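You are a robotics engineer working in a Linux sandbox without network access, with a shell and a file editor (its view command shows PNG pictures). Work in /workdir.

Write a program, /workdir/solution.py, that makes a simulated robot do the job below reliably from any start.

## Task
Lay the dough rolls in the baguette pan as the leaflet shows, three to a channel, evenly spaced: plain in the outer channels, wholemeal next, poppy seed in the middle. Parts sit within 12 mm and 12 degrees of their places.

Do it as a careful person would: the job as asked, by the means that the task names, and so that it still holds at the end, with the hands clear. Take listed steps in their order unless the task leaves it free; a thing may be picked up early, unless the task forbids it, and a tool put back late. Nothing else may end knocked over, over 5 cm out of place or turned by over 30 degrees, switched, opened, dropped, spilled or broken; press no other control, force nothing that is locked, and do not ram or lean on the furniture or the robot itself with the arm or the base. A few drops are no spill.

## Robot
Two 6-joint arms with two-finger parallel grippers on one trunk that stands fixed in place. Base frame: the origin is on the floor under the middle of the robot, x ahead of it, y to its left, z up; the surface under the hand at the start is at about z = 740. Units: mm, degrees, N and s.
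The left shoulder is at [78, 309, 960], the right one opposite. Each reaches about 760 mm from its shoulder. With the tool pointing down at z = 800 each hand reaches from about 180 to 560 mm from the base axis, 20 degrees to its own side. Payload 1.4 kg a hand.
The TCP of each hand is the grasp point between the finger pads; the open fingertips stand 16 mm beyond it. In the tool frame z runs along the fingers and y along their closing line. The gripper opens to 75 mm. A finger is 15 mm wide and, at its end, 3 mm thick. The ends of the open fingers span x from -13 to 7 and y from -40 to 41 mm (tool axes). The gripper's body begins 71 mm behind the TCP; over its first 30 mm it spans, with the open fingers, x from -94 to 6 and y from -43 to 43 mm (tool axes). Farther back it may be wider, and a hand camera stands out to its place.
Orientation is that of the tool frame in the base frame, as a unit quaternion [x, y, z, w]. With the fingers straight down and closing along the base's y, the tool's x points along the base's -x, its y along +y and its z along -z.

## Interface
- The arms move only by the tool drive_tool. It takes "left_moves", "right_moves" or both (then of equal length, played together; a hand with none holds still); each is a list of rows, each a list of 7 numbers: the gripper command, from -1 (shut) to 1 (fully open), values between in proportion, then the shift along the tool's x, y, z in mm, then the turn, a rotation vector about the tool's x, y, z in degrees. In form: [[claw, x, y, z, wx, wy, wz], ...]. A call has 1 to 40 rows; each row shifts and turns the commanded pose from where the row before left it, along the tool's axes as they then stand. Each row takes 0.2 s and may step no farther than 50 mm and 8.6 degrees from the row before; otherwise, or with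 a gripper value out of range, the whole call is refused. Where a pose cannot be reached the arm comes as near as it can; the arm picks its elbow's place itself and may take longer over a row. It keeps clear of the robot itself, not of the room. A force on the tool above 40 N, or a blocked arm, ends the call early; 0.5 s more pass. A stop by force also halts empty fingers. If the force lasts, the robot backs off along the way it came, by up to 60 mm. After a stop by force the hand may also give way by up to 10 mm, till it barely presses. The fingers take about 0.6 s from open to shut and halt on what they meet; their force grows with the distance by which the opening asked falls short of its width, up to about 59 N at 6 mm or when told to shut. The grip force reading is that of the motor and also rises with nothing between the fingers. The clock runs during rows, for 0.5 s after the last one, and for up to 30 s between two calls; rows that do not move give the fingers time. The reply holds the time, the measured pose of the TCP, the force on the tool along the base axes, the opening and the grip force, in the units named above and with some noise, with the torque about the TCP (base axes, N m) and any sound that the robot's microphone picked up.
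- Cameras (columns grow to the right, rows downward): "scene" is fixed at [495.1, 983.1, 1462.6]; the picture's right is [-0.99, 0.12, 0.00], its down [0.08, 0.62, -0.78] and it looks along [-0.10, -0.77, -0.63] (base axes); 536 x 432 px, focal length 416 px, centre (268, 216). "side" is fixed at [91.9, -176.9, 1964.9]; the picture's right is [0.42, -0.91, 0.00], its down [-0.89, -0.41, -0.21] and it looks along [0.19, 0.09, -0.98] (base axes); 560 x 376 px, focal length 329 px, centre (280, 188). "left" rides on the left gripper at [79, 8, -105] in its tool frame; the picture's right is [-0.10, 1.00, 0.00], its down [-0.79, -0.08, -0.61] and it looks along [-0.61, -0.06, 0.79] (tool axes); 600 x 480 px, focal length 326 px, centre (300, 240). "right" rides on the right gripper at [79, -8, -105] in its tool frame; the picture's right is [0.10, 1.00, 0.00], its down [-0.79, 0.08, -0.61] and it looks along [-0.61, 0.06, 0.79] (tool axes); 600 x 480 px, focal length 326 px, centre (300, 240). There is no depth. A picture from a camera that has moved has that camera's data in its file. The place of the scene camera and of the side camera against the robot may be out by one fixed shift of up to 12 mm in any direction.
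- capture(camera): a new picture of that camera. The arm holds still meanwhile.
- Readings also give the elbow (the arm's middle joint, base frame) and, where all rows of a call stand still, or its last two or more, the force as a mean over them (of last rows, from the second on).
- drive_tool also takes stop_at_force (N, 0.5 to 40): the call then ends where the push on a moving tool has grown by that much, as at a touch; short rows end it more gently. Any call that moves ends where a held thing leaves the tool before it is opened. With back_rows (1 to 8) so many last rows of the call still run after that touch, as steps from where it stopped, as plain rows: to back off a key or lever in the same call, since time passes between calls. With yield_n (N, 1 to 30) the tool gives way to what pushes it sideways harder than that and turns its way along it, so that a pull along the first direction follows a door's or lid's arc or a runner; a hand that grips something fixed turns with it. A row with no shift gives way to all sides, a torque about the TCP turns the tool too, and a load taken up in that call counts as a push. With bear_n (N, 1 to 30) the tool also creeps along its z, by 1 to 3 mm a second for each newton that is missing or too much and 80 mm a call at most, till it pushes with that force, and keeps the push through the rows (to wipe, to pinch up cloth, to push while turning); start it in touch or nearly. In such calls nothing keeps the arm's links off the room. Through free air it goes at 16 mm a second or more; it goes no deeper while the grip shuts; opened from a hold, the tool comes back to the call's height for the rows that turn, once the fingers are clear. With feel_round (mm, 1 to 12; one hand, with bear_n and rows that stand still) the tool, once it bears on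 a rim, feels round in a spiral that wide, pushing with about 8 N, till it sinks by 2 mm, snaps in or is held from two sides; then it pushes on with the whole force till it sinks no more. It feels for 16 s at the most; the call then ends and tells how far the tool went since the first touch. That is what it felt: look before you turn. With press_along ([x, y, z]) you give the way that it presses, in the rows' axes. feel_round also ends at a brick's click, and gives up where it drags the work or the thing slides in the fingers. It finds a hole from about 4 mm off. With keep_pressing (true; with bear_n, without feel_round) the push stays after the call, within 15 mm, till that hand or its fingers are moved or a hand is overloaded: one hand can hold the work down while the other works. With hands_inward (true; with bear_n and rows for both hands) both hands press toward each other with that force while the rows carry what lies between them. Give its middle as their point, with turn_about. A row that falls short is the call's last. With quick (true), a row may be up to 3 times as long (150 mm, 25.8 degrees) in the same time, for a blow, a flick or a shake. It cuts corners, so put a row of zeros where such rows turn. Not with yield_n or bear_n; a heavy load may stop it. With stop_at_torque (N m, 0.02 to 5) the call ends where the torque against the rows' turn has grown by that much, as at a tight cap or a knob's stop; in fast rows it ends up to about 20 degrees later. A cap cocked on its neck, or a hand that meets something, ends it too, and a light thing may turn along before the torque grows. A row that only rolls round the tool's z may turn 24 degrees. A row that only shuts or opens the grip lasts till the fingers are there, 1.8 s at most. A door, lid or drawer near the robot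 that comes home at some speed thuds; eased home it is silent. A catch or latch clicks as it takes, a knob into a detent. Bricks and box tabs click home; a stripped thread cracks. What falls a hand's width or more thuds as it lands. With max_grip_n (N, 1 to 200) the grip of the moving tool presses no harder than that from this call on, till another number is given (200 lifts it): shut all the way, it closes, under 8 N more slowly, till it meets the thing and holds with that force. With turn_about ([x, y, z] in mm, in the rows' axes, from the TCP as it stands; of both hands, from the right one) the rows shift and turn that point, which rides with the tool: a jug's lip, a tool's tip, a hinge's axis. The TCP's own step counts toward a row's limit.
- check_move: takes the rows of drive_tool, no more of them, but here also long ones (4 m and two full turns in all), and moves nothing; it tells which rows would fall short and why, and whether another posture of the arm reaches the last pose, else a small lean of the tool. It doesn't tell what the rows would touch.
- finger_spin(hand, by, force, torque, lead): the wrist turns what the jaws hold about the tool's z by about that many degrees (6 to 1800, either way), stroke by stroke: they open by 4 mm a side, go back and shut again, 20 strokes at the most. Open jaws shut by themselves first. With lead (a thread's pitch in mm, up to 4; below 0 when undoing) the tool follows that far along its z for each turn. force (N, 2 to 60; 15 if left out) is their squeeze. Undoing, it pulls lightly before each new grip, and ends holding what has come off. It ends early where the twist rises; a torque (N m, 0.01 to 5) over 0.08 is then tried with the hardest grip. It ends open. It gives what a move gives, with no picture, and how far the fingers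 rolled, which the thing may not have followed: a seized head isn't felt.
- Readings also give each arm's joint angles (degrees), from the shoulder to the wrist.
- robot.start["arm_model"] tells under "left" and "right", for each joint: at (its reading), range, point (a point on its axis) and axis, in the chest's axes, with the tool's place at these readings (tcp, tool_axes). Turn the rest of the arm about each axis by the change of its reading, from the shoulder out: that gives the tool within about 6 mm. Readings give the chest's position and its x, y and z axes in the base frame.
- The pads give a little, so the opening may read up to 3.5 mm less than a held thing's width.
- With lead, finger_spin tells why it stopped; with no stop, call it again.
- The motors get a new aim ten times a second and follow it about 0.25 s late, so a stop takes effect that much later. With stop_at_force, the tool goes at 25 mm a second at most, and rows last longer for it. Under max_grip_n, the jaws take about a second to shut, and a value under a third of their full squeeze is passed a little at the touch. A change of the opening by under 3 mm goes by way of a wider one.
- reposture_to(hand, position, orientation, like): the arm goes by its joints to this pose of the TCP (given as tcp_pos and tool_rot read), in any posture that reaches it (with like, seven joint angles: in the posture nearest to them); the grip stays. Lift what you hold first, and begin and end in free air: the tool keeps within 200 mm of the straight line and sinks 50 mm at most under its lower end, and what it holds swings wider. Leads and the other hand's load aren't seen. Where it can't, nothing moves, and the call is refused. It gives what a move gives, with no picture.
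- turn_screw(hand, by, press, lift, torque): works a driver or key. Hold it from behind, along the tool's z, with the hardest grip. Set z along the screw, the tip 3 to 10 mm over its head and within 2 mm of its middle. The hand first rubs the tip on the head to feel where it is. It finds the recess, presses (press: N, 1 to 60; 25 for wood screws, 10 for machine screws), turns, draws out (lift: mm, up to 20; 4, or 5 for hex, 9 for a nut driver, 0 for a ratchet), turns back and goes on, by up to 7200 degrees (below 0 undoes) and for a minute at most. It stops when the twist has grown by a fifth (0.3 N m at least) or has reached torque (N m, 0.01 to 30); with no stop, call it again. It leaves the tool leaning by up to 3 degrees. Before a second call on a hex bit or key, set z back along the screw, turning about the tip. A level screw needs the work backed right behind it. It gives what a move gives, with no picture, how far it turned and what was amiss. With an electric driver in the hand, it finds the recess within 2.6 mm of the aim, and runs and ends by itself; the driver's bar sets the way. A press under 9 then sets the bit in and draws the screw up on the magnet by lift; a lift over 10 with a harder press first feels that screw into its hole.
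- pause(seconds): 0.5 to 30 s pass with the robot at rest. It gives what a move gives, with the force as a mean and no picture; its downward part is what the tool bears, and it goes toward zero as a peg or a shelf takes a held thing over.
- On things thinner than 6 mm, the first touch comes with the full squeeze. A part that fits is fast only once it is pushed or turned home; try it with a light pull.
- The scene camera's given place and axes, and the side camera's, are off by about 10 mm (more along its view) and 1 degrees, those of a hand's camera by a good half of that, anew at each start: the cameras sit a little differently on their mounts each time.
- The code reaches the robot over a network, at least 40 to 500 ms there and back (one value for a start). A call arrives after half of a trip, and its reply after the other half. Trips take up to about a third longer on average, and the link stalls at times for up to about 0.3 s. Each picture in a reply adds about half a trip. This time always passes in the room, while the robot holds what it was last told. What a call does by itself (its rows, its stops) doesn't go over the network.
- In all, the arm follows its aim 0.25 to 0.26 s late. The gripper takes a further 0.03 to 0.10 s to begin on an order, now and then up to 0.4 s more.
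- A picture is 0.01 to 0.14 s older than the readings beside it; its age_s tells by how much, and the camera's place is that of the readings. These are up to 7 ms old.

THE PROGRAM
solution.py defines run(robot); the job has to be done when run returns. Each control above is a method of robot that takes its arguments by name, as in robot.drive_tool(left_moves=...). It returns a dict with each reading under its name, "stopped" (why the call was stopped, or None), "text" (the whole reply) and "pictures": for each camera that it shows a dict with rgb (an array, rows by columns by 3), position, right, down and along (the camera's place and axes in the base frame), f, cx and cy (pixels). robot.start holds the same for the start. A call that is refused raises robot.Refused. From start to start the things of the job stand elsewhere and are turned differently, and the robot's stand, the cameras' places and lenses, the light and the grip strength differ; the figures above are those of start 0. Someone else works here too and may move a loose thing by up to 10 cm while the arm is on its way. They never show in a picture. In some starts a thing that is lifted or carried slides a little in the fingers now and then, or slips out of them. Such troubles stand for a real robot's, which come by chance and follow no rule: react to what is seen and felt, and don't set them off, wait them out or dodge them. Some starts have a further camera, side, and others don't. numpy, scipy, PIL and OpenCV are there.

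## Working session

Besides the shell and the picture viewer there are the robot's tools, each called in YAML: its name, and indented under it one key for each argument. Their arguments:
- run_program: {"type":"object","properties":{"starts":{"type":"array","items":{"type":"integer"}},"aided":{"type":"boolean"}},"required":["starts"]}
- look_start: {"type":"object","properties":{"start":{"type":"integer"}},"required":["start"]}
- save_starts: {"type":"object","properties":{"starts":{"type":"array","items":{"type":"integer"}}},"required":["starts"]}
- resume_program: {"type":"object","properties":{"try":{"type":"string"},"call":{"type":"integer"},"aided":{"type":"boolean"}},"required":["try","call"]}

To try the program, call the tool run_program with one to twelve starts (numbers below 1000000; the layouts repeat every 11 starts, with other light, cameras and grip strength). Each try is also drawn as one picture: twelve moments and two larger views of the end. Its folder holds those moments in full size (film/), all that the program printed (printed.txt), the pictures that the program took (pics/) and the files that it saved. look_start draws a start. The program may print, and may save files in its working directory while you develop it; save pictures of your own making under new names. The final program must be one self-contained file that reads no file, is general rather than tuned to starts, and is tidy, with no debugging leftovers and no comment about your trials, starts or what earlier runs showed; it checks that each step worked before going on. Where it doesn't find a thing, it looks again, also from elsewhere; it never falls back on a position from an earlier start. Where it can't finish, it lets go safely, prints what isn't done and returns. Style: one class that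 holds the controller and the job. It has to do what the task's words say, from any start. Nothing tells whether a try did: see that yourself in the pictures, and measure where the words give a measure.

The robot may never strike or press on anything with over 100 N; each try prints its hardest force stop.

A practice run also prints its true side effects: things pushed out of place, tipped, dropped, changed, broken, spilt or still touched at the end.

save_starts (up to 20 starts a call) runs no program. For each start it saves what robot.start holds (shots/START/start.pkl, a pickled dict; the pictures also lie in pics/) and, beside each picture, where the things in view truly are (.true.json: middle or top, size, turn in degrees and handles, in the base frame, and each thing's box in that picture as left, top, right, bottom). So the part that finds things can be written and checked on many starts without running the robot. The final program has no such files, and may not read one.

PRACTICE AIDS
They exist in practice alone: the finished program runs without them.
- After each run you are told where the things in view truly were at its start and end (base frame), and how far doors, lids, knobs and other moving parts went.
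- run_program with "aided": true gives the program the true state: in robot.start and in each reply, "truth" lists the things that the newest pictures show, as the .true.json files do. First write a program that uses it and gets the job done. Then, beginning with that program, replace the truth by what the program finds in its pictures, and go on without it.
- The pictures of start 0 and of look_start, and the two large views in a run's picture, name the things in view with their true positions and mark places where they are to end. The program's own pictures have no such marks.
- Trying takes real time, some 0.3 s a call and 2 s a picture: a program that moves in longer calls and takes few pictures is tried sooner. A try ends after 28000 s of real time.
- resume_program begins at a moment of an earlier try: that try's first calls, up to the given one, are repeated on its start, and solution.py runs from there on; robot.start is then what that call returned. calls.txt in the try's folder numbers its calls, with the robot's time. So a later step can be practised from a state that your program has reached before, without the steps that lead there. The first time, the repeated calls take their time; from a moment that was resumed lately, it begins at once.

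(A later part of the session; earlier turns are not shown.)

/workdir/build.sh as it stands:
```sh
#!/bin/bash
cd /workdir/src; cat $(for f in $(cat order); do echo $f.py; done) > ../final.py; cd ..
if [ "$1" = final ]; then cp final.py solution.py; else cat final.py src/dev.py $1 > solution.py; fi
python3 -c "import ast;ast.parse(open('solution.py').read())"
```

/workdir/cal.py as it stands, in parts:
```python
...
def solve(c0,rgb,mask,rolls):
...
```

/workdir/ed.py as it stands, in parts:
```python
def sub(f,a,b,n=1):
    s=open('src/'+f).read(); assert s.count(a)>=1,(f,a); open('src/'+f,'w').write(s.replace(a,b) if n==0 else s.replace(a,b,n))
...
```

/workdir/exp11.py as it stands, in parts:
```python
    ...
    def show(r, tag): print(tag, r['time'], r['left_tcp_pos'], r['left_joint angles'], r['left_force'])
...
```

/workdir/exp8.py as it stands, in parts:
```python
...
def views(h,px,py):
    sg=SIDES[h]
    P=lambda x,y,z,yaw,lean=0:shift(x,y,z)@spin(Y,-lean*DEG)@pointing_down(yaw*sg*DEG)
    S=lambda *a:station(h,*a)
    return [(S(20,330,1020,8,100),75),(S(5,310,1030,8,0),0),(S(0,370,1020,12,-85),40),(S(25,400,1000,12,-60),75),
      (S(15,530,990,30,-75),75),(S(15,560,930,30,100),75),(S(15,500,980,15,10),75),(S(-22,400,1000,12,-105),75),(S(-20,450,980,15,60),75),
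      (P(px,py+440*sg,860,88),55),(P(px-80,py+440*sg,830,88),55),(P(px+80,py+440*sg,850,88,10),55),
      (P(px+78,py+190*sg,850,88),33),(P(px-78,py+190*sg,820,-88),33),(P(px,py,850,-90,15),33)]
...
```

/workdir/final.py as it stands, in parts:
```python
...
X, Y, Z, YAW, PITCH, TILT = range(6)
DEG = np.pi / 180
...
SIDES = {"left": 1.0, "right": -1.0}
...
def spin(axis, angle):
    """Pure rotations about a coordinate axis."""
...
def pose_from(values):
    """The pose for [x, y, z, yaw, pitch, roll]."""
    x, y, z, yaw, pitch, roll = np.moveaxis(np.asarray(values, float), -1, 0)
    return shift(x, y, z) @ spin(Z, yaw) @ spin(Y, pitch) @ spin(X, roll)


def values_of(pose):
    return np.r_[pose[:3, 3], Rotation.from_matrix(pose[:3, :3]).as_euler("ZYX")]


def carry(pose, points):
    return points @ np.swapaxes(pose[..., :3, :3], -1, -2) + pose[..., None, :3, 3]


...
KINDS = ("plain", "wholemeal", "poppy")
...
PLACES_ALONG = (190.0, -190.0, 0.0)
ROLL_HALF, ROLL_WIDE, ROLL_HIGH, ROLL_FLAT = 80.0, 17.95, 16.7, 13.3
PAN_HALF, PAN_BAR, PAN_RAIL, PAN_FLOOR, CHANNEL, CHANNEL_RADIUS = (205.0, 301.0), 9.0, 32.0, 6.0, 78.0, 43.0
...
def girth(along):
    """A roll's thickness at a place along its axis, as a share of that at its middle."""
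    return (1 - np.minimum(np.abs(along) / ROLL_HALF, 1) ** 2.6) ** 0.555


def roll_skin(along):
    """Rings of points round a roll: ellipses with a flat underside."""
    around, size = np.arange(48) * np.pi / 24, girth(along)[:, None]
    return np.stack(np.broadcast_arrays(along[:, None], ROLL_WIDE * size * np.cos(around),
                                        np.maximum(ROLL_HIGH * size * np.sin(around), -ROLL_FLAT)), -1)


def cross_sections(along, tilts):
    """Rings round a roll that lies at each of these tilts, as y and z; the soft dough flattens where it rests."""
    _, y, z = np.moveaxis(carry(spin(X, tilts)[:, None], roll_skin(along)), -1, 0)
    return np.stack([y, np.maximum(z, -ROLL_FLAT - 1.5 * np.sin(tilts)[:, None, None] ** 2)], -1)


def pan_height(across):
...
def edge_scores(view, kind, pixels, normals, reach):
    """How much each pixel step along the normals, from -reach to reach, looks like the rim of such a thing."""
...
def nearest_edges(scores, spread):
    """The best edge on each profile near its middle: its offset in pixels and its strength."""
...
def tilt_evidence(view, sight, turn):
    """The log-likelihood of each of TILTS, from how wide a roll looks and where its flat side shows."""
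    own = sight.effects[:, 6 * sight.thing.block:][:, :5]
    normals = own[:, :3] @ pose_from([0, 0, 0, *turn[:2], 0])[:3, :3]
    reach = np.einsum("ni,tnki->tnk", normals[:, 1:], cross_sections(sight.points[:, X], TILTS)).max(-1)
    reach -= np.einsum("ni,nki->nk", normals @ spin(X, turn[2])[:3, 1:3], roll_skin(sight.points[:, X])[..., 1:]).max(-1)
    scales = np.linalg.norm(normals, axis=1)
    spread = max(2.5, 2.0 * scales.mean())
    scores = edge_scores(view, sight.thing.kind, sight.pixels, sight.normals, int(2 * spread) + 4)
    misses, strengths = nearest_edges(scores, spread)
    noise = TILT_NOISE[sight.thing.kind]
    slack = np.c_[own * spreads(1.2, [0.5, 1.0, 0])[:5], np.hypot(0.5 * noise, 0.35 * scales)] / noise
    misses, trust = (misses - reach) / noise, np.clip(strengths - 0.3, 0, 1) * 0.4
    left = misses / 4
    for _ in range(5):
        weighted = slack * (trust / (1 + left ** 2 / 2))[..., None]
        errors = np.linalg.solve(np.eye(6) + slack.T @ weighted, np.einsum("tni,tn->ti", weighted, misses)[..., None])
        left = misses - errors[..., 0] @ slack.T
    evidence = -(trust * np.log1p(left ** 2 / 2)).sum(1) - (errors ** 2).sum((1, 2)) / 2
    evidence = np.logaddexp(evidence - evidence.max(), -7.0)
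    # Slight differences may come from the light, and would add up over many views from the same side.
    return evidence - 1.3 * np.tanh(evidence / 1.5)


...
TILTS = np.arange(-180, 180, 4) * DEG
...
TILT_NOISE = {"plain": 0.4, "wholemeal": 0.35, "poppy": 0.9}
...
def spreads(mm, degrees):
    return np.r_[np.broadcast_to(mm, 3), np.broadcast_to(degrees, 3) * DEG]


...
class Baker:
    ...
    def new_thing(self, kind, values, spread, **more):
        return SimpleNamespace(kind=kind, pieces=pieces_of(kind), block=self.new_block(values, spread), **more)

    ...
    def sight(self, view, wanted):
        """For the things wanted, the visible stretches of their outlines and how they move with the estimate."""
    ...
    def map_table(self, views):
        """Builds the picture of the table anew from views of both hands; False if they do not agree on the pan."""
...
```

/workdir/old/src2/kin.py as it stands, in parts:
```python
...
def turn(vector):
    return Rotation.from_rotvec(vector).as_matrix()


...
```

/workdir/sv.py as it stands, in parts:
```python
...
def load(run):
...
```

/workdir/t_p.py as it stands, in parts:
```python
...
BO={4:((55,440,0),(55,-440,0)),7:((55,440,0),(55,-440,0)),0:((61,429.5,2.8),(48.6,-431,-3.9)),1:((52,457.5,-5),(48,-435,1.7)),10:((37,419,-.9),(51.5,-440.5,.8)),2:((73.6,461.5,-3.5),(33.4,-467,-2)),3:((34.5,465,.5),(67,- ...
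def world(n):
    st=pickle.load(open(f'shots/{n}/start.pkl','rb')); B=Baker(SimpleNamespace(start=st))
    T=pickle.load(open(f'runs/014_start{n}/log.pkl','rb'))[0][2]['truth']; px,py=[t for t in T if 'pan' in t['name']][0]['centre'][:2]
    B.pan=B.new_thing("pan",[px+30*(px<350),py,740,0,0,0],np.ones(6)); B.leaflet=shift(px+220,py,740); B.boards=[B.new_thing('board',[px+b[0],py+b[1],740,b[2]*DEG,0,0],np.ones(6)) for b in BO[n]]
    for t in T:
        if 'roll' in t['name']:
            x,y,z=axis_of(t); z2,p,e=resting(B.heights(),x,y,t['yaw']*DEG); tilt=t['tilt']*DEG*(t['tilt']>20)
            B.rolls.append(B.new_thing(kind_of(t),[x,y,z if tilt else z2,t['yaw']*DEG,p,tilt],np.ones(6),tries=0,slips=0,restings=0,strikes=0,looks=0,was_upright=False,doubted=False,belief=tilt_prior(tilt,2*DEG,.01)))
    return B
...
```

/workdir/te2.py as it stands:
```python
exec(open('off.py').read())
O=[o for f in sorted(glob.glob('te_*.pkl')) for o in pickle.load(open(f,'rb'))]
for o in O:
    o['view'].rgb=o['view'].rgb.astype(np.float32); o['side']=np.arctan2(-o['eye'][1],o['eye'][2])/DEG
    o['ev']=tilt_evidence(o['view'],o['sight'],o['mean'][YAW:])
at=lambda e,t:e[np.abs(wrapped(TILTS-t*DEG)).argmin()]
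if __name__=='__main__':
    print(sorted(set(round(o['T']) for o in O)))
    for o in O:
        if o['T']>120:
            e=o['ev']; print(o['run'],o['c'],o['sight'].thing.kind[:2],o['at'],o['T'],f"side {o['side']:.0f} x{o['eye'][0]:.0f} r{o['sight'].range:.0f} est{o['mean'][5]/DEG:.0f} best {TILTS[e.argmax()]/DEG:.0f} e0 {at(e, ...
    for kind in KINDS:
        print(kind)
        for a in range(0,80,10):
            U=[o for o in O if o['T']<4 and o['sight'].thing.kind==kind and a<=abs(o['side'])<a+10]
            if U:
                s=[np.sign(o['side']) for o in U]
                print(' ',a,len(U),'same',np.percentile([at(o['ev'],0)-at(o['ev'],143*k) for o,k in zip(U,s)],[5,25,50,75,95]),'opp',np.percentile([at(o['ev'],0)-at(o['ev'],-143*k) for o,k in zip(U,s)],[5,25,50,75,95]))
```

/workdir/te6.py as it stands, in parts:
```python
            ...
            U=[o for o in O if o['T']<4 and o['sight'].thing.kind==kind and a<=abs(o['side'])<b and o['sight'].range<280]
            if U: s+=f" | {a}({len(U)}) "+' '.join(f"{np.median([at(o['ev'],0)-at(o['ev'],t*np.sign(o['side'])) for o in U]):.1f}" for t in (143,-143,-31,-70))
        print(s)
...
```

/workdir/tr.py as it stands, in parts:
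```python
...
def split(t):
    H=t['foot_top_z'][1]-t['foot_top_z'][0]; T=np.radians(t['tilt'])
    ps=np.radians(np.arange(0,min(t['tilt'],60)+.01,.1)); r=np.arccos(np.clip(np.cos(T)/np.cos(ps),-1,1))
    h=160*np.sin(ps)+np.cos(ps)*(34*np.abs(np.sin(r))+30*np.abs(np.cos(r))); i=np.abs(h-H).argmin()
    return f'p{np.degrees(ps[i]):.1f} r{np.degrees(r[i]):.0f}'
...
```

```bash
cd /workdir && cat > te7.py <<'EOF'
exec(open('te2.py').read().split("if __name__")[0])
def sections(along,tilts,w,h):
    around,size=np.arange(48)*np.pi/24,girth(along)[:,None]
    skin=np.stack(np.broadcast_arrays(along[:,None],w*size*np.cos(around),np.maximum(h*size*np.sin(around),-ROLL_FLAT)),-1)
    _,y,z=np.moveaxis(carry(spin(X,tilts)[:,None],skin),-1,0)
    return np.stack([y,np.maximum(z,-ROLL_FLAT-1.5*np.sin(tilts)[:,None,None]**2)],-1)
def ev(view,sight,turn,w,h,slackw):
    own = sight.effects[:, 6 * sight.thing.block:][:, :5]
    normals = own[:, :3] @ pose_from([0, 0, 0, *turn[:2], 0])[:3, :3]
    reach = np.einsum("ni,tnki->tnk", normals[:, 1:], sections(sight.points[:, X], TILTS,w,h)).max(-1)
    reach -= np.einsum("ni,nki->nk", normals @ spin(X, turn[2])[:3, 1:3], roll_skin(sight.points[:, X])[..., 1:]).max(-1)
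    scales = np.linalg.norm(normals, axis=1)
    spread = max(2.5, 2.0 * scales.mean())
    scores = edge_scores(view, sight.thing.kind, sight.pixels, sight.normals, int(2 * spread) + 4)
    misses, strengths = nearest_edges(scores, spread)
    noise = TILT_NOISE[sight.thing.kind]
    slack = np.c_[own * spreads(1.2, [0.5, 1.0, 0])[:5], np.hypot(0.5 * noise, 0.35 * scales), slackw*girth(sight.points[:,X])*np.linalg.norm(normals[:,1:],axis=1)] / noise
    misses, trust = (misses - reach) / noise, np.clip(strengths - 0.3, 0, 1) * 0.4
    left = misses / 4
    for _ in range(5):
        weighted = slack * (trust / (1 + left ** 2 / 2))[..., None]
        errors = np.linalg.solve(np.eye(7) + slack.T @ weighted, np.einsum("tni,tn->ti", weighted, misses)[..., None])
        left = misses - errors[..., 0] @ slack.T
    evidence = -(trust * np.log1p(left ** 2 / 2)).sum(1) - (errors ** 2).sum((1, 2)) / 2
    evidence = np.logaddexp(evidence - evidence.max(), -7.0)
    return evidence - 1.3 * np.tanh(evidence / 1.5)
for cfg in ((17.95,16.7,0),(17.95,16.7,0.8),(17.3,17.3,0.6),(17.0,17.0,0.8)):
    print('=====',cfg)
    for o in O: o['ev']=ev(o['view'],o['sight'],o['mean'][YAW:],*cfg)
    A=[o for o in O if o['T']>120 and 'plain' not in o['sight'].thing.kind and abs(o['side'])>36]
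    print('143 face-on: e143-e0',np.array([at(o['ev'],143)-at(o['ev'],0) for o in A]))
    print('143 edge-on',np.array([at(o['ev'],-143)-at(o['ev'],0) for o in O if o['T']>120 and 'plain' in o['sight'].thing.kind]))
    for kind in KINDS:
        s=kind[:2]
        for a,b in ((10,25),(25,35),(35,45),(45,62)):
            U=[o for o in O if o['T']<4 and o['sight'].thing.kind==kind and a<=abs(o['side'])<b and o['sight'].range<280]
            if U: s+=f" | {a}({len(U)}) "+' '.join(f"{np.median([at(o['ev'],0)-at(o['ev'],t*np.sign(o['side'])) for o in U]):.1f}" for t in (143,-143,-31,31,-70,70))
        print(s)
    print('wrong for upright (e0<-1.5):',sum(at(o['ev'],0)<-1.5 for o in O if o['T']<4),'of',sum(o['T']<4 for o in O))
    M=[o for o in O if 20<o['T']<80 and o['sight'].range<300]
    print('mid: true-0',np.array([max(at(o['ev'],o['T']),at(o['ev'],-o['T']))-at(o['ev'],0) for o in M]))
EOF
time python3 te7.py
```

```text
===== (17.95, 16.7, 0)
143 face-on: e143-e0 [ 0.1  0.1  0.   0.1 -0.6 -0.3 -0.4 -0.1 -0.  -0.  -0.1 -0.1 -0.1  0.  -1.3 -2.  -0.1 -0.3 -1.6 -1.8]
143 edge-on [-4.7  5.7  2.7  5.7  4.8]
pl | 10(157) 1.1 0.0 0.5 0.0 5.7 0.6 | 25(109) 5.7 0.2 1.0 0.2 5.7 0.0 | 35(57) 5.7 0.7 2.7 0.6 5.7 0.1 | 45(20) 5.7 2.0 5.3 1.7 0.5 3.1
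wh | 10(156) 1.8 0.0 0.7 0.0 5.7 0.6 | 25(111) 5.6 0.1 1.3 0.2 5.7 0.0 | 35(59) 5.7 0.8 4.8 0.8 5.7 0.1 | 45(35) 5.6 2.3 5.5 2.0 1.7 2.9
po | 10(59) 0.4 0.0 0.2 0.0 5.7 0.2 | 25(37) 4.0 0.0 0.5 0.0 5.7 0.0 | 35(41) 5.5 0.1 1.0 0.1 5.0 0.0 | 45(18) 5.7 0.4 5.3 0.3 0.6 0.5
wrong for upright (e0<-1.5): 5 of 1573
mid: true-0 [ 0.   0.7  1.1  0.2  0.2  0.   0.   0.   3.3  0.3  0.2 -0.1 -0.2  5.3  5.6  0.9  2.   2.9  5.7  5.7  1.3  1.7  2.8  4.3  0.2  0.2  1.1  4.1  0.3  0.6  1.4  4.3  0.1  0.3  0.1  0.3  0.1
  4.1  0.1  0.1  0.   0.1  1.4  0.   0.1  1.7  0.2  2.4  5.7  1.7  4.4  2.   1.7  3.6  3.   0.3  1.5  1.  -0.2 -0.3  1.1  1.6 -2.  -1.1  0.  -0.9  1.8 -0.   0.  -0.  -1.2  0.3  0.2  1.2
 -0.4  1.8  5.7  5.2  1.2  2.1 -0.1  5.7  3.   0.9  5.7  5.7  5.7  5.4  5.6  1.8  2.4  0.7  4.4  3.8  4.9  5.5  5.5  3.6  4.5  0.   4.6  4.3  3.6 -0.2  0.   5.6  0.4  2.   4.6  0.1  5.2
  1.   2.6  1.5  4.9  1.9  4.7  0.1  0.1  0.3  1.1 -0.  -0.  -0.   0.3  0.1  0.   0.1  4.5  1.9  0.   1.8  3.9  4.2  1.5  1.3  1.6  1.5  2.5  5.7  0.6  5.7  4.6  2.5]
===== (17.95, 16.7, 0.8)
143 face-on: e143-e0 [ 0.   0.  -0.   0.  -0.1 -0.3 -0.2 -0.  -0.  -0.  -0.  -0.  -0.   0.  -0.7 -1.4 -0.1 -0.  -0.3 -0.1]
143 edge-on [-5.5  5.7  2.9  5.7  5.5]
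pl | 10(157) 0.1 0.0 0.0 0.0 5.7 0.0 | 25(109) 5.1 0.0 0.0 0.0 5.7 0.0 | 35(57) 5.7 0.0 0.6 0.0 5.7 0.0 | 45(20) 5.7 0.1 4.8 0.1 0.3 0.1
wh | 10(156) 0.1 0.0 0.0 0.0 5.7 0.1 | 25(111) 4.3 0.0 0.0 0.0 5.7 0.0 | 35(59) 5.6 0.0 1.7 0.0 5.7 0.0 | 45(35) 5.6 0.1 5.6 0.1 1.4 0.2
po | 10(59) 0.0 0.0 0.0 0.0 4.8 0.0 | 25(37) 0.9 0.0 0.1 0.0 5.7 0.0 | 35(41) 3.2 0.0 0.2 0.0 3.0 0.0 | 45(18) 5.4 0.0 4.4 0.0 0.4 0.0
wrong for upright (e0<-1.5): 4 of 1573
mid: true-0 [ 0.  -0.2  0.   0.2  0.1  0.   0.   0.   0.3  0.   0.  -0.1 -0.3  0.3  0.4  0.2  0.2  0.6  2.8  3.2  1.6  2.3  0.4  1.5  0.1  0.1  0.4  0.5  0.2  0.2  1.1  4.6  0.   0.   0.   0.1  0.
  3.8  0.   0.   0.   0.   0.2 -0.   0.   0.9  0.1  0.8  5.6  0.1  1.5  0.2  0.   1.8  1.6  0.   0.1  0.5 -0.  -0.   0.6  0.6  0.9 -0.2 -0.5 -0.3  0.3 -0.   0.  -0.  -0.5  0.1  0.   0.4
 -0.2  0.1  5.7  5.1  0.1  0.1 -0.   2.7  1.3  0.1  5.7  5.1  5.4  5.5  5.5  0.1  0.1  0.5  0.9  0.9  1.6  2.   4.5  0.6  0.8  0.2  0.5  4.2  2.7  0.   0.1  1.7  0.  -0.6  2.9  0.   2.7
  0.4  1.8  0.4  0.8  0.5  2.1  0.   0.   0.   1.1 -0.   0.   0.   0.1  0.   0.   0.   2.5  1.3  1.1  1.6  1.4  1.   1.4  0.9  0.2  0.1 -0.1  5.7  0.1  5.7  4.   2. ]
===== (17.3, 17.3, 0.6)
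143 face-on: e143-e0 [ 0.  -0.   0.   0.  -0.   0.   0.   0.   0.  -0.   0.   0.   0.   0.   0.  -0.2 -0.   0.   0.1 -0. ]
143 edge-on [-5.6  5.5  3.3  5.1  2.6]
pl | 10(157) 0.9 -0.0 -0.0 0.0 5.7 0.0 | 25(109) 5.7 -0.0 0.3 0.0 5.7 0.0 | 35(57) 5.7 0.0 2.9 0.0 5.7 0.0 | 45(20) 5.7 -0.0 5.5 -0.0 0.6 -0.0
wh | 10(156) 1.1 -0.0 0.0 0.0 5.7 0.0 | 25(111) 5.6 -0.0 0.3 0.0 5.7 0.0 | 35(59) 5.7 0.0 4.6 0.0 5.7 0.0 | 45(35) 5.6 0.0 5.6 0.0 2.1 -0.0
po | 10(59) 0.1 -0.0 -0.0 0.0 5.4 0.0 | 25(37) 2.1 -0.0 0.0 0.0 5.7 0.0 | 35(41) 4.3 0.0 0.5 0.0 3.4 0.0 | 45(18) 5.6 -0.0 5.3 -0.0 0.6 0.0
wrong for upright (e0<-1.5): 6 of 1573
mid: true-0 [ 0.   0.   0.1  0.   0.   0.   0.  -0.   0.   0.   0.  -0.   0.   0.6  1.4  0.1  0.   0.1  2.   2.5  0.8  3.6  0.1  2.1  0.   0.   0.   0.1  0.   0.   0.9  3.6 -0.   0.  -0.  -0.  -0.
  4.2  0.   0.  -0.  -0.   0.1  0.  -0.1  0.   0.   0.   4.8  0.1  1.3  0.4  0.  -0.1  2.5  0.2  0.   0.5  0.  -0.   1.5  0.8  0.8 -0.2  0.  -0.   0.  -0.  -0.   0.  -0.   0.   0.   0.
  0.1 -0.   5.   3.9 -0.  -0.  -0.   1.2  0.1 -0.   5.4  4.3  4.9  4.8  3.9 -0.  -0.   0.5  0.4  0.3  1.   1.1  4.2  0.2  0.4  0.1  0.   1.1  3.1 -0.  -0.   1.6  0.  -0.   2.9  0.   3.6
  0.1  0.1  0.1  0.3  0.2  1.1  0.  -0.   0.   1.5  0.   0.  -0.   0.1 -0.  -0.  -0.   3.1  1.6  1.1  1.7  0.9  0.5  1.   1.1  0.1  0.   0.4  5.   0.5  5.7  3.5  1.4]
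===== (17.0, 17.0, 0.8)
143 face-on: e143-e0 [ 0.  -0.  -0.   0.  -0.   0.   0.   0.   0.  -0.   0.   0.   0.  -0.   0.  -0.1 -0.   0.  -0.1  0. ]
143 edge-on [-5.6  5.6  2.9  5.7  4.1]
pl | 10(157) 0.1 -0.0 -0.0 0.0 5.7 0.0 | 25(109) 5.6 -0.0 0.0 0.0 5.7 0.0 | 35(57) 5.7 0.0 1.7 0.0 5.7 0.0 | 45(20) 5.7 -0.0 5.3 -0.0 0.0 -0.0
wh | 10(156) 0.3 -0.0 0.0 -0.0 5.7 0.0 | 25(111) 5.2 -0.0 0.1 0.0 5.7 0.0 | 35(59) 5.6 0.0 3.1 0.0 5.7 0.0 | 45(35) 5.6 -0.0 5.6 0.0 0.3 0.0
po | 10(59) 0.0 -0.0 -0.0 0.0 4.9 0.0 | 25(37) 1.3 -0.0 0.0 0.0 5.7 0.0 | 35(41) 3.7 0.0 0.2 -0.0 2.7 0.0 | 45(18) 5.5 -0.0 4.9 -0.0 0.2 -0.0
wrong for upright (e0<-1.5): 4 of 1573
mid: true-0 [ 0.   0.   0.   0.   0.   0.   0.  -0.   0.   0.   0.  -0.   0.  -0.   0.3  0.1  0.   0.1  1.5  1.7  0.3  2.5  0.1  1.1  0.   0.   0.   0.1  0.   0.   0.9  4.1 -0.   0.  -0.  -0.  -0.
  3.8  0.   0.  -0.  -0.   0.1 -0.  -0.   0.   0.   0.   5.1  0.1  0.8  0.1  0.   0.1  1.3  0.  -0.   0.4  0.  -0.   0.7  0.7  1.  -0.2  0.  -0.   0.  -0.  -0.   0.  -0.   0.   0.   0.
 -0.  -0.   5.5  4.3 -0.  -0.  -0.   0.7  0.1 -0.   5.6  3.7  4.4  5.1  4.8 -0.  -0.   0.4  0.2  0.2  0.5  0.7  3.7  0.1  0.2  0.2  0.   2.4  2.7 -0.  -0.   1.2  0.  -0.   2.6  0.   2.
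  0.2  0.   0.1  0.1  0.2  0.8  0.  -0.   0.   1.2  0.   0.  -0.   0.1 -0.  -0.  -0.   2.5  1.4  1.   1.4  0.3  0.1  0.2  0.9  0.1  0.  -0.2  5.6  0.1  5.7  3.6  1.6]
real	1m0.898s
user	0m57.874s
sys	0m3.004s
```

```bash
cd /workdir && mkdir -p old/src10 && cp src/* old/src10/ && cat > e35.py <<'EOF'
from ed import *
sub('shapes','''def roll_skin(along):
    """Rings of points round a roll: ellipses with a flat underside."""
    around, size = np.arange(48) * np.pi / 24, girth(along)[:, None]
    return np.stack(np.broadcast_arrays(along[:, None], ROLL_WIDE * size * np.cos(around),
                                        np.maximum(ROLL_HIGH * size * np.sin(around), -ROLL_FLAT)), -1)
''','''def roll_skin(along, wide=ROLL_WIDE, high=ROLL_HIGH):
    """Rings of points round a roll: ellipses with a flat underside."""
    around, size = np.arange(48) * np.pi / 24, girth(along)[:, None]
    return np.stack(np.broadcast_arrays(along[:, None], wide * size * np.cos(around),
                                        np.maximum(high * size * np.sin(around), -ROLL_FLAT)), -1)
''')
sub('shapes','''    """Rings round a roll that lies at each of these tilts, as y and z; the soft dough flattens where it rests."""
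    _, y, z = np.moveaxis(carry(spin(X, tilts)[:, None], roll_skin(along)), -1, 0)
''','''    """Rings round a roll that lies at each of these tilts, as y and z; the soft dough flattens where it rests.

    They are taken as round, since only the flat side tells the tilt reliably."""
    _, y, z = np.moveaxis(carry(spin(X, tilts)[:, None], roll_skin(along, ROLL_ROUND, ROLL_ROUND)), -1, 0)
''')
sub('shapes','ROLL_HALF, ROLL_WIDE, ROLL_HIGH, ROLL_FLAT = 80.0, 17.95, 16.7, 13.3','ROLL_HALF, ROLL_WIDE, ROLL_HIGH, ROLL_ROUND, ROLL_FLAT = 80.0, 17.95, 16.7, 17.3, 13.3')
sub('find','''from how wide a roll looks and where its flat side shows."""''','''from where a roll's flat side shows in its outline or does not."""''')
sub('find','''    slack = np.c_[own * spreads(1.2, [0.5, 1.0, 0])[:5], np.hypot(0.5 * noise, 0.35 * scales)] / noise
''','''    slack = np.c_[own * spreads(1.2, [0.5, 1.0, 0])[:5], np.hypot(0.5 * noise, 0.35 * scales),
                  0.6 * girth(sight.points[:, X]) * np.linalg.norm(normals[:, 1:], axis=1)] / noise
''')
sub('find','np.linalg.solve(np.eye(6) + slack.T @ weighted,','np.linalg.solve(np.eye(7) + slack.T @ weighted,')
EOF
cat ed.py; python3 e35.py && ./build.sh && python3 - <<'EOF'
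import re
s=open('t_p.py').read()
s=s.replace("B.boards=[B.new_thing('board',[px+b[0],py+b[1],740,b[2]*DEG,0,0],np.ones(6)) for b in BO[n]]","B.boards={h:B.new_thing('board',[px+b[0],py+b[1],740,b[2]*DEG,0,0],np.ones(6)) for h,b in zip(SIDES,BO[n])}")
s=s.replace("was_upright=False,doubted","old_belief=None,was_upright=False,doubted")
open('t_p.py','w').write(s)
EOF
(python3 t_p.py 1 8 10 0 2 > o1.txt 2>&1 &  python3 t_p.py 3 4 5 6 9 > o2.txt 2>&1; wait); cat o1.txt o2.txt
```

```text
def sub(f,a,b,n=1):
    s=open('src/'+f).read(); assert s.count(a)>=1,(f,a); open('src/'+f,'w').write(s.replace(a,b) if n==0 else s.replace(a,b,n))
def cut(f,start,end,new):
    s=open('src/'+f).read(); i=s.index(start); j=s.index(end,i+1) if end else len(s); open('src/'+f,'w').write(s[:i]+new+s[j:])
Traceback (most recent call last):
  File "/workdir/t_p.py", line 17, in <module>
    B=world(n); out=[]; t0=time.time(); order=[]
  File "/workdir/t_p.py", line 9, in world
    x,y,z=axis_of(t); z2,p,e=resting(B.heights(),x,y,t['yaw']*DEG); tilt=t['tilt']*DEG*(t['tilt']>20)
                                     ~~~~~~~~~^^
  File "<string>", line 865, in heights
AttributeError: 'list' object has no attribute 'values'
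Traceback (most recent call last):
  File "/workdir/t_p.py", line 17, in <module>
    B=world(n); out=[]; t0=time.time(); order=[]
  File "/workdir/t_p.py", line 9, in world
    x,y,z=axis_of(t); z2,p,e=resting(B.heights(),x,y,t['yaw']*DEG); tilt=t['tilt']*DEG*(t['tilt']>20)
                                     ~~~~~~~~~^^
  File "<string>", line 865, in heights
AttributeError: 'list' object has no attribute 'values'Traceback (most recent call last):
  File "/workdir/e35.py", line 2, in <module>
    sub('shapes','''def roll_skin(along):
    ~~~^^^^^^^^^^^^^^^^^^^^^^^^^^^^^^^^^^
        """Rings of points round a roll: ellipses with a flat underside."""
        ^^^^^^^^^^^^^^^^^^^^^^^^^^^^^^^^^^^^^^^^^^^^^^^^^^^^^^^^^^^^^^^^^^^
    ...<7 lines>...
                                            np.maximum(high * size * np.sin(around), -ROLL_FLAT)), -1)
                                            ^^^^^^^^^^^^^^^^^^^^^^^^^^^^^^^^^^^^^^^^^^^^^^^^^^^^^^^^^^
    ''')
    ^^^^
  File "/workdir/ed.py", line 2, in sub
    s=open('src/'+f).read(); assert s.count(a)>=1,(f,a); open('src/'+f,'w').write(s.replace(a,b) if n==0 else s.replace(a,b,n))
      ~~~~^^^^^^^^^^
FileNotFoundError: [Errno 2] No such file or directory: 'src/shapes'
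```

```bash
cd /workdir && grep -v "look [lr]" runs/031_start0/trace.txt | cut -c1-220 | head -30; grep -m3 "look" runs/031_start0/trace.txt | cut -c1-250; cat sv.py
```

```text
  45.1 c26 p12 map pan [382.2  -4.3] y0.1 true [380.0, -5.0, 757.0] rolls 15
  45.1 c26 p12 PLAN left pl[589. 433. 765.] y92 p-0 t0(0.98) |err[1.4 0.2 0. ] y0 T1 -> 0 try0 cost1.2 s-2 lean4 pitch8 depth-1.2 gap55 slide0 elbow45 (0s)
  75.8 c33 p14   ease True miss[-0.9 -1.5 -0.3] [587.2 429.3 782.1] lean4 pitch8 F[-8.5 -1.2  0.8]
  78.3 c34 p14   gap 0 -> 33.6
  78.3 c34 p14   pick True gap 33.6
  95.5 c43 p16   ease True miss[0.1 2.3 0.6] [538.6 192.5 776.7] lean4 pitch8 F[1.4 1.2 3.5]
  95.5 c43 p16   seat0 T1 at [537.0, 190.0, 761.0] tool [538.6 192.5 776.7] F[1.4 1.2 3.5]
 101.9 c44 p16   pressed T2 at [537.0, 188.0, 761.0] tool [538.9 191.9 775.9] F[-6.8  0.5  2.4]
 101.9 c44 p16   seat1 T2 at [537.0, 188.0, 761.0] tool [538.9 191.9 775.9] F[-6.8  0.5  2.4]
 103.0 c45 p16   gap 39 -> 38.4
 104.6 c46 p16   back T2 at [537.0, 189.0, 761.0] tool [537.4 191.8 779.6] F[-1.8  0.1 -1.8]
 106.5 c48 p17 STUDY wh[ 653. -405.  767.] y129 p0 t0(0.17) |err[-0.9  1.8  1.7] y0 T1 (0s)
 114.8 c51 p18   studied from 1 r271 found 0.95 share 1.00 -> 144:0.50 0:0.24 -36:0.11 | err[-0.1  1.5  1. ] y-0 T1
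 114.8 c51 p18 PLAN right wh[ 654. -406.  766.] y129 p0 t0(0.24) |err[-0.1  1.5  1. ] y-0 T1 -> board try0 cost46.4 s4 lean12 pitch-24 depth6.5 gap55 slide0 elbow36 (1s)
 129.3 c59 p20   ease True miss[0.4 0.8 1.8] [ 650.7 -403.1  776.5] lean12 pitch-23 F[-9.1  1.9  1.7]
 131.9 c60 p20   gap 0 -> 34.2
 131.9 c60 p20   pick True gap 34.2
 144.8 c68 p22   ease True miss[-0.5  1.  -1.5] [ 602.7 -446.   776.7] lean17 pitch-24 F[-8.3  1.8  1.4]
 146.3 c69 p22   back T1 at [607.0, -446.0, 767.0] tool [ 603.2 -446.2  779.3] F[ 0.   0.4 -2.9]
 148.3 c71 p23 STUDY wh[ 606. -445.  766.] y87 p0 t0(0.34) |err[0.5 0.9 0.2] y-1 T1 (0s)
 153.1 c73 p24   studied from -71 r185 found 0.63 share 1.00 -> 0:0.34 144:0.47 -36:0.10 | err[0.2 1.1 1.1] y-0 T1
 153.1 c73 p24 STUDY wh[ 606. -445.  766.] y88 p-0 t0(0.34) |err[0.2 1.1 1.1] y-0 T1 (0s)
 155.9 c75 p25   studied from -63 r269 found 0.91 share 1.00 -> 0:0.69 156:0.22 -28:0.05 | err[0.1 1.  0.9] y-0 T1
 155.9 c75 p25 STUDY wh[ 606. -445.  766.] y88 p-0 t0(0.69) |err[0.1 1.  0.9] y-0 T1 (0s)
 158.6 c77 p26   studied from -57 r188 found 0.94 share 1.00 -> 0:0.95 156:0.04 | err[-0.   1.1  0.9] y-0 T1
 158.6 c77 p26 PLAN right wh[ 606. -445.  766.] y88 p-0 t0(0.95) |err[-0.   1.1  0.9] y-0 T1 -> 4 try1 cost1.7 s2 lean-8 pitch8 depth-1.2 gap55 slide0 elbow40 (0s)
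 169.9 c83 p28   ease True miss[-0.2  0.8 -0.6] [ 603.6 -441.7  782.4] lean-8 pitch8 F[-8.4  1.3  1. ]
 172.4 c84 p28   gap 0 -> 34.1
 172.4 c84 p28   pick True gap 34.1
 189.5 c93 p30   ease True miss[ 0.7 -2.5  0.8] [ 462.4 -200.3  775.6] lean-8 pitch8 F[ 3.  -1.6  5.7]
  69.8 c29 p13   look l n15 [fi95 pl100* po100 wh100 pl100 wh100 pa71 bo58] pl[589. 433. 765.] y92 p-0 t-0(0.99) |err[1.2 0.1 0.1] y0 T1
  72.0 c31 p14   look l n15 [fi95 pl100* po100 wh100 pl100 pa79 bo50] pl[589. 433. 765.] y92 p-0 t0(0.99) |err[1.2 0.3 0.1] y0 T1
  80.8 c36 p15   look l n15 [fi82 pl100* po100 wh100 pl100 pa100 bo52] pl[583. 426. 830.] y93 p0 t1(0.99) |err[ 0.6 -0.5 -0. ] y-0 T2
exec(open('off.py').read())
from replay import files
from multiprocessing import Pool
def load(run):
    L=pickle.load(open(run+'/log.pkl','rb')); B=Baker(SimpleNamespace(start=L[0][2])); C=[]; F=None
    for i,(n,k,r) in enumerate(L):
        if 'left_tcp_pos' in r: rep=r
        if n=='capture' and k['camera'] in SIDES: C.append((i,k['camera'],rep,r['pictures'][k['camera']]))
    V=[]
    for h in SIDES:
        for *s,gap in STATIONS:
            q=inverse(h,station(h,*s)); i,_,rep,p=min((c for c in C[:40] if c[1]==h),key=lambda c:np.abs(read_joints(h,c[2])-q).max())
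            if p['rgb'] is None: F=F or files(run); p=dict(p,rgb=cv2.imread(F[i])[...,::-1].copy())
            B.reply=rep; V.append(B.view_from(h,p))
    T={}
    for l in L[:C[min(len(C),12 if F else 30)-1][0]+1]:
        for t in l[2].get('truth',[]) or []: T[t['name'],*np.round(np.array(t['centre'])/15)]=t
    return B,V,list(T.values())
def one(run):
    B,V,T=load(run); PP=[]; c=B.observe; B.observe=lambda r,v,s:(len(s)==3 and s[0]==.3 and PP.append(f"{(r@B.mean.ravel())*[1,1,1/DEG]}"),c(r,v,s)); ok=B.map_table(V); R=[t for t in T if 'roll' in t['name']]; E=[]; false=[]; got=set(); col=[]
    for r in B.rolls:
        m=B.mean[r.block]; j=min(range(len(R)),key=lambda j:np.linalg.norm(axis_of(R[j])-m[:3])); e=m[:3]-axis_of(R[j])
        if np.linalg.norm(e)>30 or kind_of(R[j])!=r.kind: false.append((r.kind[:2],m[:2].round()))
        else: got.add(j); E.append((e,R[j],wrapped(m[3]-R[j]['yaw']*DEG,np.pi)/DEG,m))
    A=np.array([[1,0,-(t['centre'][1])/1e3] if a==0 else [0,1,t['centre'][0]/1e3] for e,t,_,_ in E for a in (0,1)]); b=np.array([e[a] for e,_,_,_ in E for a in (0,1)])
    res=(b-A@np.linalg.lstsq(A,b,rcond=None)[0]).reshape(-1,2)
    fb=[];fw=[];fp=[]
    for v in V:
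        for s in B.sight(v,B.things()):
            m,st=nearest_edges(edge_scores(v,s.thing.kind,s.pixels,s.normals,7),1.5); f=((np.abs(m)<1.5)&(st>.45))
            if s.thing.kind=='pan': fp+=list(f)
            if s.thing.kind=='board': fb+=list(f)
            if s.thing.kind=='wholemeal' and s.range<450: fw+=list(f)
            if s.thing.kind in KINDS and s.range<450:
                pixels, visible = in_sight(v, carry(B.pose_of(s.thing), grid(span(52, 53), span(6, 7), [0])).reshape(53, 7, 3)); rings = sample(v.rgb, pixels)[visible.all(1)]
                if len(rings)>=15: col.append((KINDS.index(s.thing.kind),*np.median(rings,axis=(0,1)),np.median(v.rgb[v.hand_mask>0]),np.median(v.rgb)))
    out=[f"{t['centre'][0]:.0f},{t['centre'][1]:.0f}:{r.round()}y{y:.0f}" for r,(e,t,y,m) in zip(res,E) if np.linalg.norm(r)>4 or abs(y)>4]
    return f"{run[5:]} n{len(B.rolls)} {PP[0]} gauge{np.linalg.lstsq(A,b,rcond=None)[0]@np.array([[1,0,0],[0,1,0],[0,.4,.0573]])} rms{np.sqrt((res**2).mean()):.1f} pan{B.mean[B.pan.block,:2]-[t for t in T if 'pan' in t['name']][0]['centre'][:2]}{B.mean[B.pan.block,3]/DEG:.1f} {np.mean(fp):.2f} board{np.mean(fb):.2f} wh{np.mean(fw):.2f} false{false} missing{[(t['name'][:2],*map(int,t['centre'][:2])) for j,t in enumerate(R) if j not in got]} off{out}",col
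if __name__=='__main__':
    runs=sorted(glob.glob('runs/014*'))+['runs/016_start4','runs/018_start0','runs/018_start5']+sys.argv[1:]; C=[]
    with Pool(2) as p:
        for t,c in p.imap(one,runs): print(t,flush=True); C+=c
    pickle.dump(C,open('col.pkl','wb'))
```

```bash
cd /workdir && sed -i "s/open('src\/'+f)/open('src\/'+f.removesuffix('.py')+'.py')/g; s/open('src\/'+f,'w')/open('src\/'+f.removesuffix('.py')+'.py','w')/g" ed.py && python3 e35.py && ./build.sh && python3 - <<'EOF'
import re
s=open('t_p.py').read()
s=s.replace("B.boards=[B.new_thing('board',[px+b[0],py+b[1],740,b[2]*DEG,0,0],np.ones(6)) for b in BO[n]]","B.boards={h:B.new_thing('board',[px+b[0],py+b[1],740,b[2]*DEG,0,0],np.ones(6)) for h,b in zip(SIDES,BO[n])}")
s=s.replace("was_upright=False,doubted","old_belief=None,was_upright=False,doubted")
open('t_p.py','w').write(s)
EOF
(python3 t_p.py 1 8 10 0 2 > o1.txt 2>&1 &  python3 t_p.py 3 4 5 6 9 > o2.txt 2>&1; wait); cat o1.txt o2.txt
```

```text
1 6 000111222333444 pl[ 586. -327.]>2 c10 s33 l-16 p-31 d-1 g54 sl0 e81; po[753. 596.]>B c19 s-71 l24 p-42 d4 g44 sl0 e35TOW; po[679. 565.]>B c38 s-32 l-4 p-40 d4 g54 sl0 e38; wh[ 726. -346.]>B c12 s-33 l-4 p-38 d4 g54 sl0 e37; pl[758. 391.]>B c16 s32 l-36 p-31 d4 g54 sl6 e34 LEFT [] []
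8 4 000111222333444 po[689. 525.]>6 c20 s14 l28 p7 d-1 g55 sl0 e35; po[ 702. -423.]>7 c12 s-41 l-20 p15 d-1 g52 sl0 e37; wh[763. 471.]>B c46 s-22 l52 p-5 d1 g46 sl5 e39 LEFT [] []
10 5 000111222333444 wh[669. 421.]>3 c9 s5 l20 p15 d-1 g55 sl0 e45; po[ 774. -457.]>B c92 s21 l44 p-22 d-1 g47 sl5 e27; po[763. 244.]>B c21 s45 l8 p-43 d4 g52 sl0 e38; wh[767. 439.]>B c48 s2 l48 p-5 d1 g55 sl8 e34 LEFT [] []
0 5 000111222333444 po[664. 514.]>6 c16 s-12 l-28 p-0 d-1 g55 sl0 e44; wh[727. 319.]>B c35 s-27 l-32 p-14 d4 g54 sl4 e40 LEFT [] []
2 4 000111222333444 pl[665. 553.]>0 c15 s41 l20 p15 d-1 g52 sl0 e34; po[739. 366.]>B c12 s20 l-20 p-37 d4 g55 sl0 e40 LEFT [] []
3 7 000111222333444 wh[683. 465.]>3 c17 s-2 l-28 p-7 d-1 g55 sl0 e38; wh[ 195. -386.]>10 c12 s-38 l20 p8 d-1 g44 sl0 e145; wh[666. 326.]>B c16 s18 l-12 p-31 d4 g54 sl0 e35 LEFT [] []
Traceback (most recent call last):
  File "/workdir/t_p.py", line 17, in <module>
    B=world(n); out=[]; t0=time.time(); order=[]
  File "/workdir/t_p.py", line 5, in world
    T=pickle.load(open(f'runs/014_start{n}/log.pkl','rb'))[0][2]['truth']; px,py=[t for t in T if 'pan' in t['name']][0]['centre'][:2]
                  ~~~~^^^^^^^^^^^^^^^^^^^^^^^^^^^^^^^^^^^
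FileNotFoundError: [Errno 2] No such file or directory: 'runs/014_start4/log.pkl'
```

```bash
cd /workdir && cat > sv9.py <<'EOF'
exec(open('sv.py').read().split("if __name__")[0])
if __name__=='__main__':
    with Pool(2) as p:
        for t,c in p.imap(one,['runs/'+a for a in sys.argv[1:]]): print(t,flush=True)
EOF
python3 sv9.py 031_start0 031_start1 031_start5 031_start7 031_start8 031_start10 029_start29 029_start32 2>&1 | cut -c1-330; tail -5 runs/031_start0/trace.txt | cut -c1-200
```

```text
031_start0 n15 [-0.8  1.3 -0.2] gauge[0.5 0.9 0. ] rms0.5 pan[2.2 0.7]0.1 0.65 board0.92 wh0.92 false[('wh', array([ 505., -323.]))] missing[('wh', 727, 319)] off[]
031_start1 n12 [ -4.9 -18.   -0.3] gauge[-1.2 -1.3  0.1] rms3.5 pan[-0.7  3.3]0.1 0.77 board0.91 wh0.98 false[] missing[('pl', 758, 391), ('po', 753, 596), ('wh', 726, -346)] off['394,553:[-0.  5.]y1', '453,551:[-0.  5.]y1', '277,560:[-0.  5.]y1', '510,538:[0. 5.]y0', '569,537:[0. 6.]y0', '390,-350:[ 0. -5.]y-0', '449,-352:[-0. 
031_start5 n16 [-2.   0.1 -0.1] gauge[-0.4  0.1  0.1] rms1.1 pan[0.8 0.2]-0.0 0.67 board0.80 wh0.87 false[('wh', array([ 451., -331.]))] missing[] off['742,440:[-4. -2.]y6']
031_start7 n13 [ 3.  -1.7 -0.3] gauge[-1.2 -1.1  0.1] rms0.4 pan[-3.1 -1.4]0.1 0.86 board0.86 wh0.96 false[] missing[('po', 699, 538), ('pl', 747, -332)] off[]
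031_start8 n14 [ 2.1  0.6 -0.5] gauge[-0.8  1.2 -0.2] rms1.0 pan[-1.9  0.4]-0.2 0.92 board0.86 wh0.99 false[] missing[('wh', 763, 471)] off[]
031_start10 n13 [ 2.1  0.6 -1.2] gauge[ 0.5 -0.2  0. ] rms0.5 pan[-1.7 -0.1]0.1 0.93 board0.97 wh0.98 false[('wh', array([713., 407.]))] missing[('wh', 767, 439), ('po', 763, 244), ('po', 774, -457)] off[]
multiprocessing.pool.RemoteTraceback: 
"""
Traceback (most recent call last):
  File "<string>", line 38, in one
IndexError: list index out of range
"""

The above exception was the direct cause of the following exception:

Traceback (most recent call last):
  File "/workdir/sv9.py", line 4, in <module>
    for t,c in p.imap(one,['runs/'+a for a in sys.argv[1:]]): print(t,flush=True)
               ~~~~~~^^^^^^^^^^^^^^^^^^^^^^^^^^^^^^^^^^^^^^^
IndexError: list index out of range
 290.0 c146 p44   back T6 at [381.0, 186.0, 761.0] tool [380.6 196.3 776.9] F[-0.8  0.6 -1.3]
 292.0 c148 p45   look l n15 [fi88 po66* pl85 wh100 pl75 pl100 pa72 bo77] po[381. 188. 759.] y-89 p0 t0(0.96) |err[-0.1  2.  -0.1] y1 T6
 292.0 c148 p45 no step (0s); rolls 15 todo [1, 2, 3, 5, 7, 8, 9, 10, 11, 12, 13, 14]
 292.0 c148 p45 no step (0s); rolls 15 todo [1, 2, 3, 5, 7, 8, 9, 10, 11, 12, 13, 14]
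 295.9 c149 p45 estimated offsets 0:[1.3 3. ] 4:[ 0.3 -4.7] 6:[-0.3  2.4]
```

```bash
cd /workdir && head -8 runs/029_start29/trace.txt | cut -c1-200; cat > sv10.py <<'EOF'
exec(open('sv.py').read().split("if __name__")[0])
run='runs/'+sys.argv[1]
B,V,T=load(run)
print([ (t['name'][:6],t['centre']) for t in T if 'roll' not in t['name']])
fo=B.find_outline
def fo2(views,kind,start):
    t=fo(views,kind,start); print(views[0].hand,kind,values_of(start)[[0,1,3]]*[1,1,1/DEG],B.mean[t.block][[0,1,3]]*[1,1,1/DEG],len(B.rolls)); return t
B.find_outline=fo2
ms=B.map_side
def ms2(views):
    p=ms(views); print('side',p and B.mean[p.block][[0,1,3]]*[1,1,1/DEG],len(B.rolls), B.mean[views[0].blocks[:2]]/DEG, B.mean[views[0].blocks[3:]]*[1,1,1,1/DEG,1/DEG,1/DEG]); global ims; ims+= [show(B,v) for v in views]; return p
B.map_side=ms2; ims=[]
print(B.map_table(V))
im=np.vstack([np.hstack(ims[i:i+4]) for i in (0,4,8)]); cv2.imwrite('crop.png',cv2.resize(im,None,fx=.8,fy=.8,interpolation=cv2.INTER_AREA))
EOF
python3 sv10.py 029_start29
```

```text
  41.7 c26 p12 map failed
 101.3 c52 p24 map pan [376.8  93.7] y0.1 true [380.0, 95.0, 757.0] rolls 9
 101.3 c52 p24 seek
 122.5 c55 p25   look l n11 [fi78 po100 wh97 wh94 pa100 bo55] pl[233. 543. 767.] y94 p0 t0(0.40) |err[-1.7 -2.3  1.3] y-0 T1
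 122.5 c55 p25 seek
 130.3 c58 p26   look r n11 [fi88 po100 wh100* pl100 pl100 wh100 wh100 pa100 bo71] wh[ 463. -350.  765.] y92 p0 t-0(0.99) |err[ 0.3 -0.3  0. ] y0 T1
 130.3 c58 p26 seek
 134.6 c60 p27   look r n11 [fi83 pl100* wh97 pl100 po100 wh100 wh83 pa80 bo59] pl[ 288. -362.  765.] y94 p0 t0(0.99) |err[ 0.2 -0.3 -0.1] y-0 T1
[('five c', [380.0, 95.0, 757.0])]
left pan [420.  95.   6.] [384.5  92.    1.1] 8
left board [431.4 533.    1.1] [442.  550.7   2.8] 8
side [373.8  95.   -0.2] 8 [[-0.  -0.4  0.6  1.   0.2  4.7]
 [ 0.   0.4  0.8  1.  -0.7  0. ]] [[ 7.7 -2.2 -0.5 -0.  -0.5  0. ]
 [ 1.   2.5  1.6  0.2  0.1 -0.2]]
right pan [ 525. -770.    9.] [ 514.2 -791.6    0.5] 14
right board [  572.7 -1231.2     0.5] [  520.7 -1231.2     0.5] 14
side [ 515.4 -795.1    0.4] 14 [[ 0.  -0.2  1.3 -1.2  1.1  3.9]
 [ 0.   0.1  1.2  0.8 -0.7  0. ]] [[ 3.1 -0.1 -0.5  0.  -0.5 -0. ]
 [-4.9  4.2  5.2  0.3  0.   0.3]]
False
```

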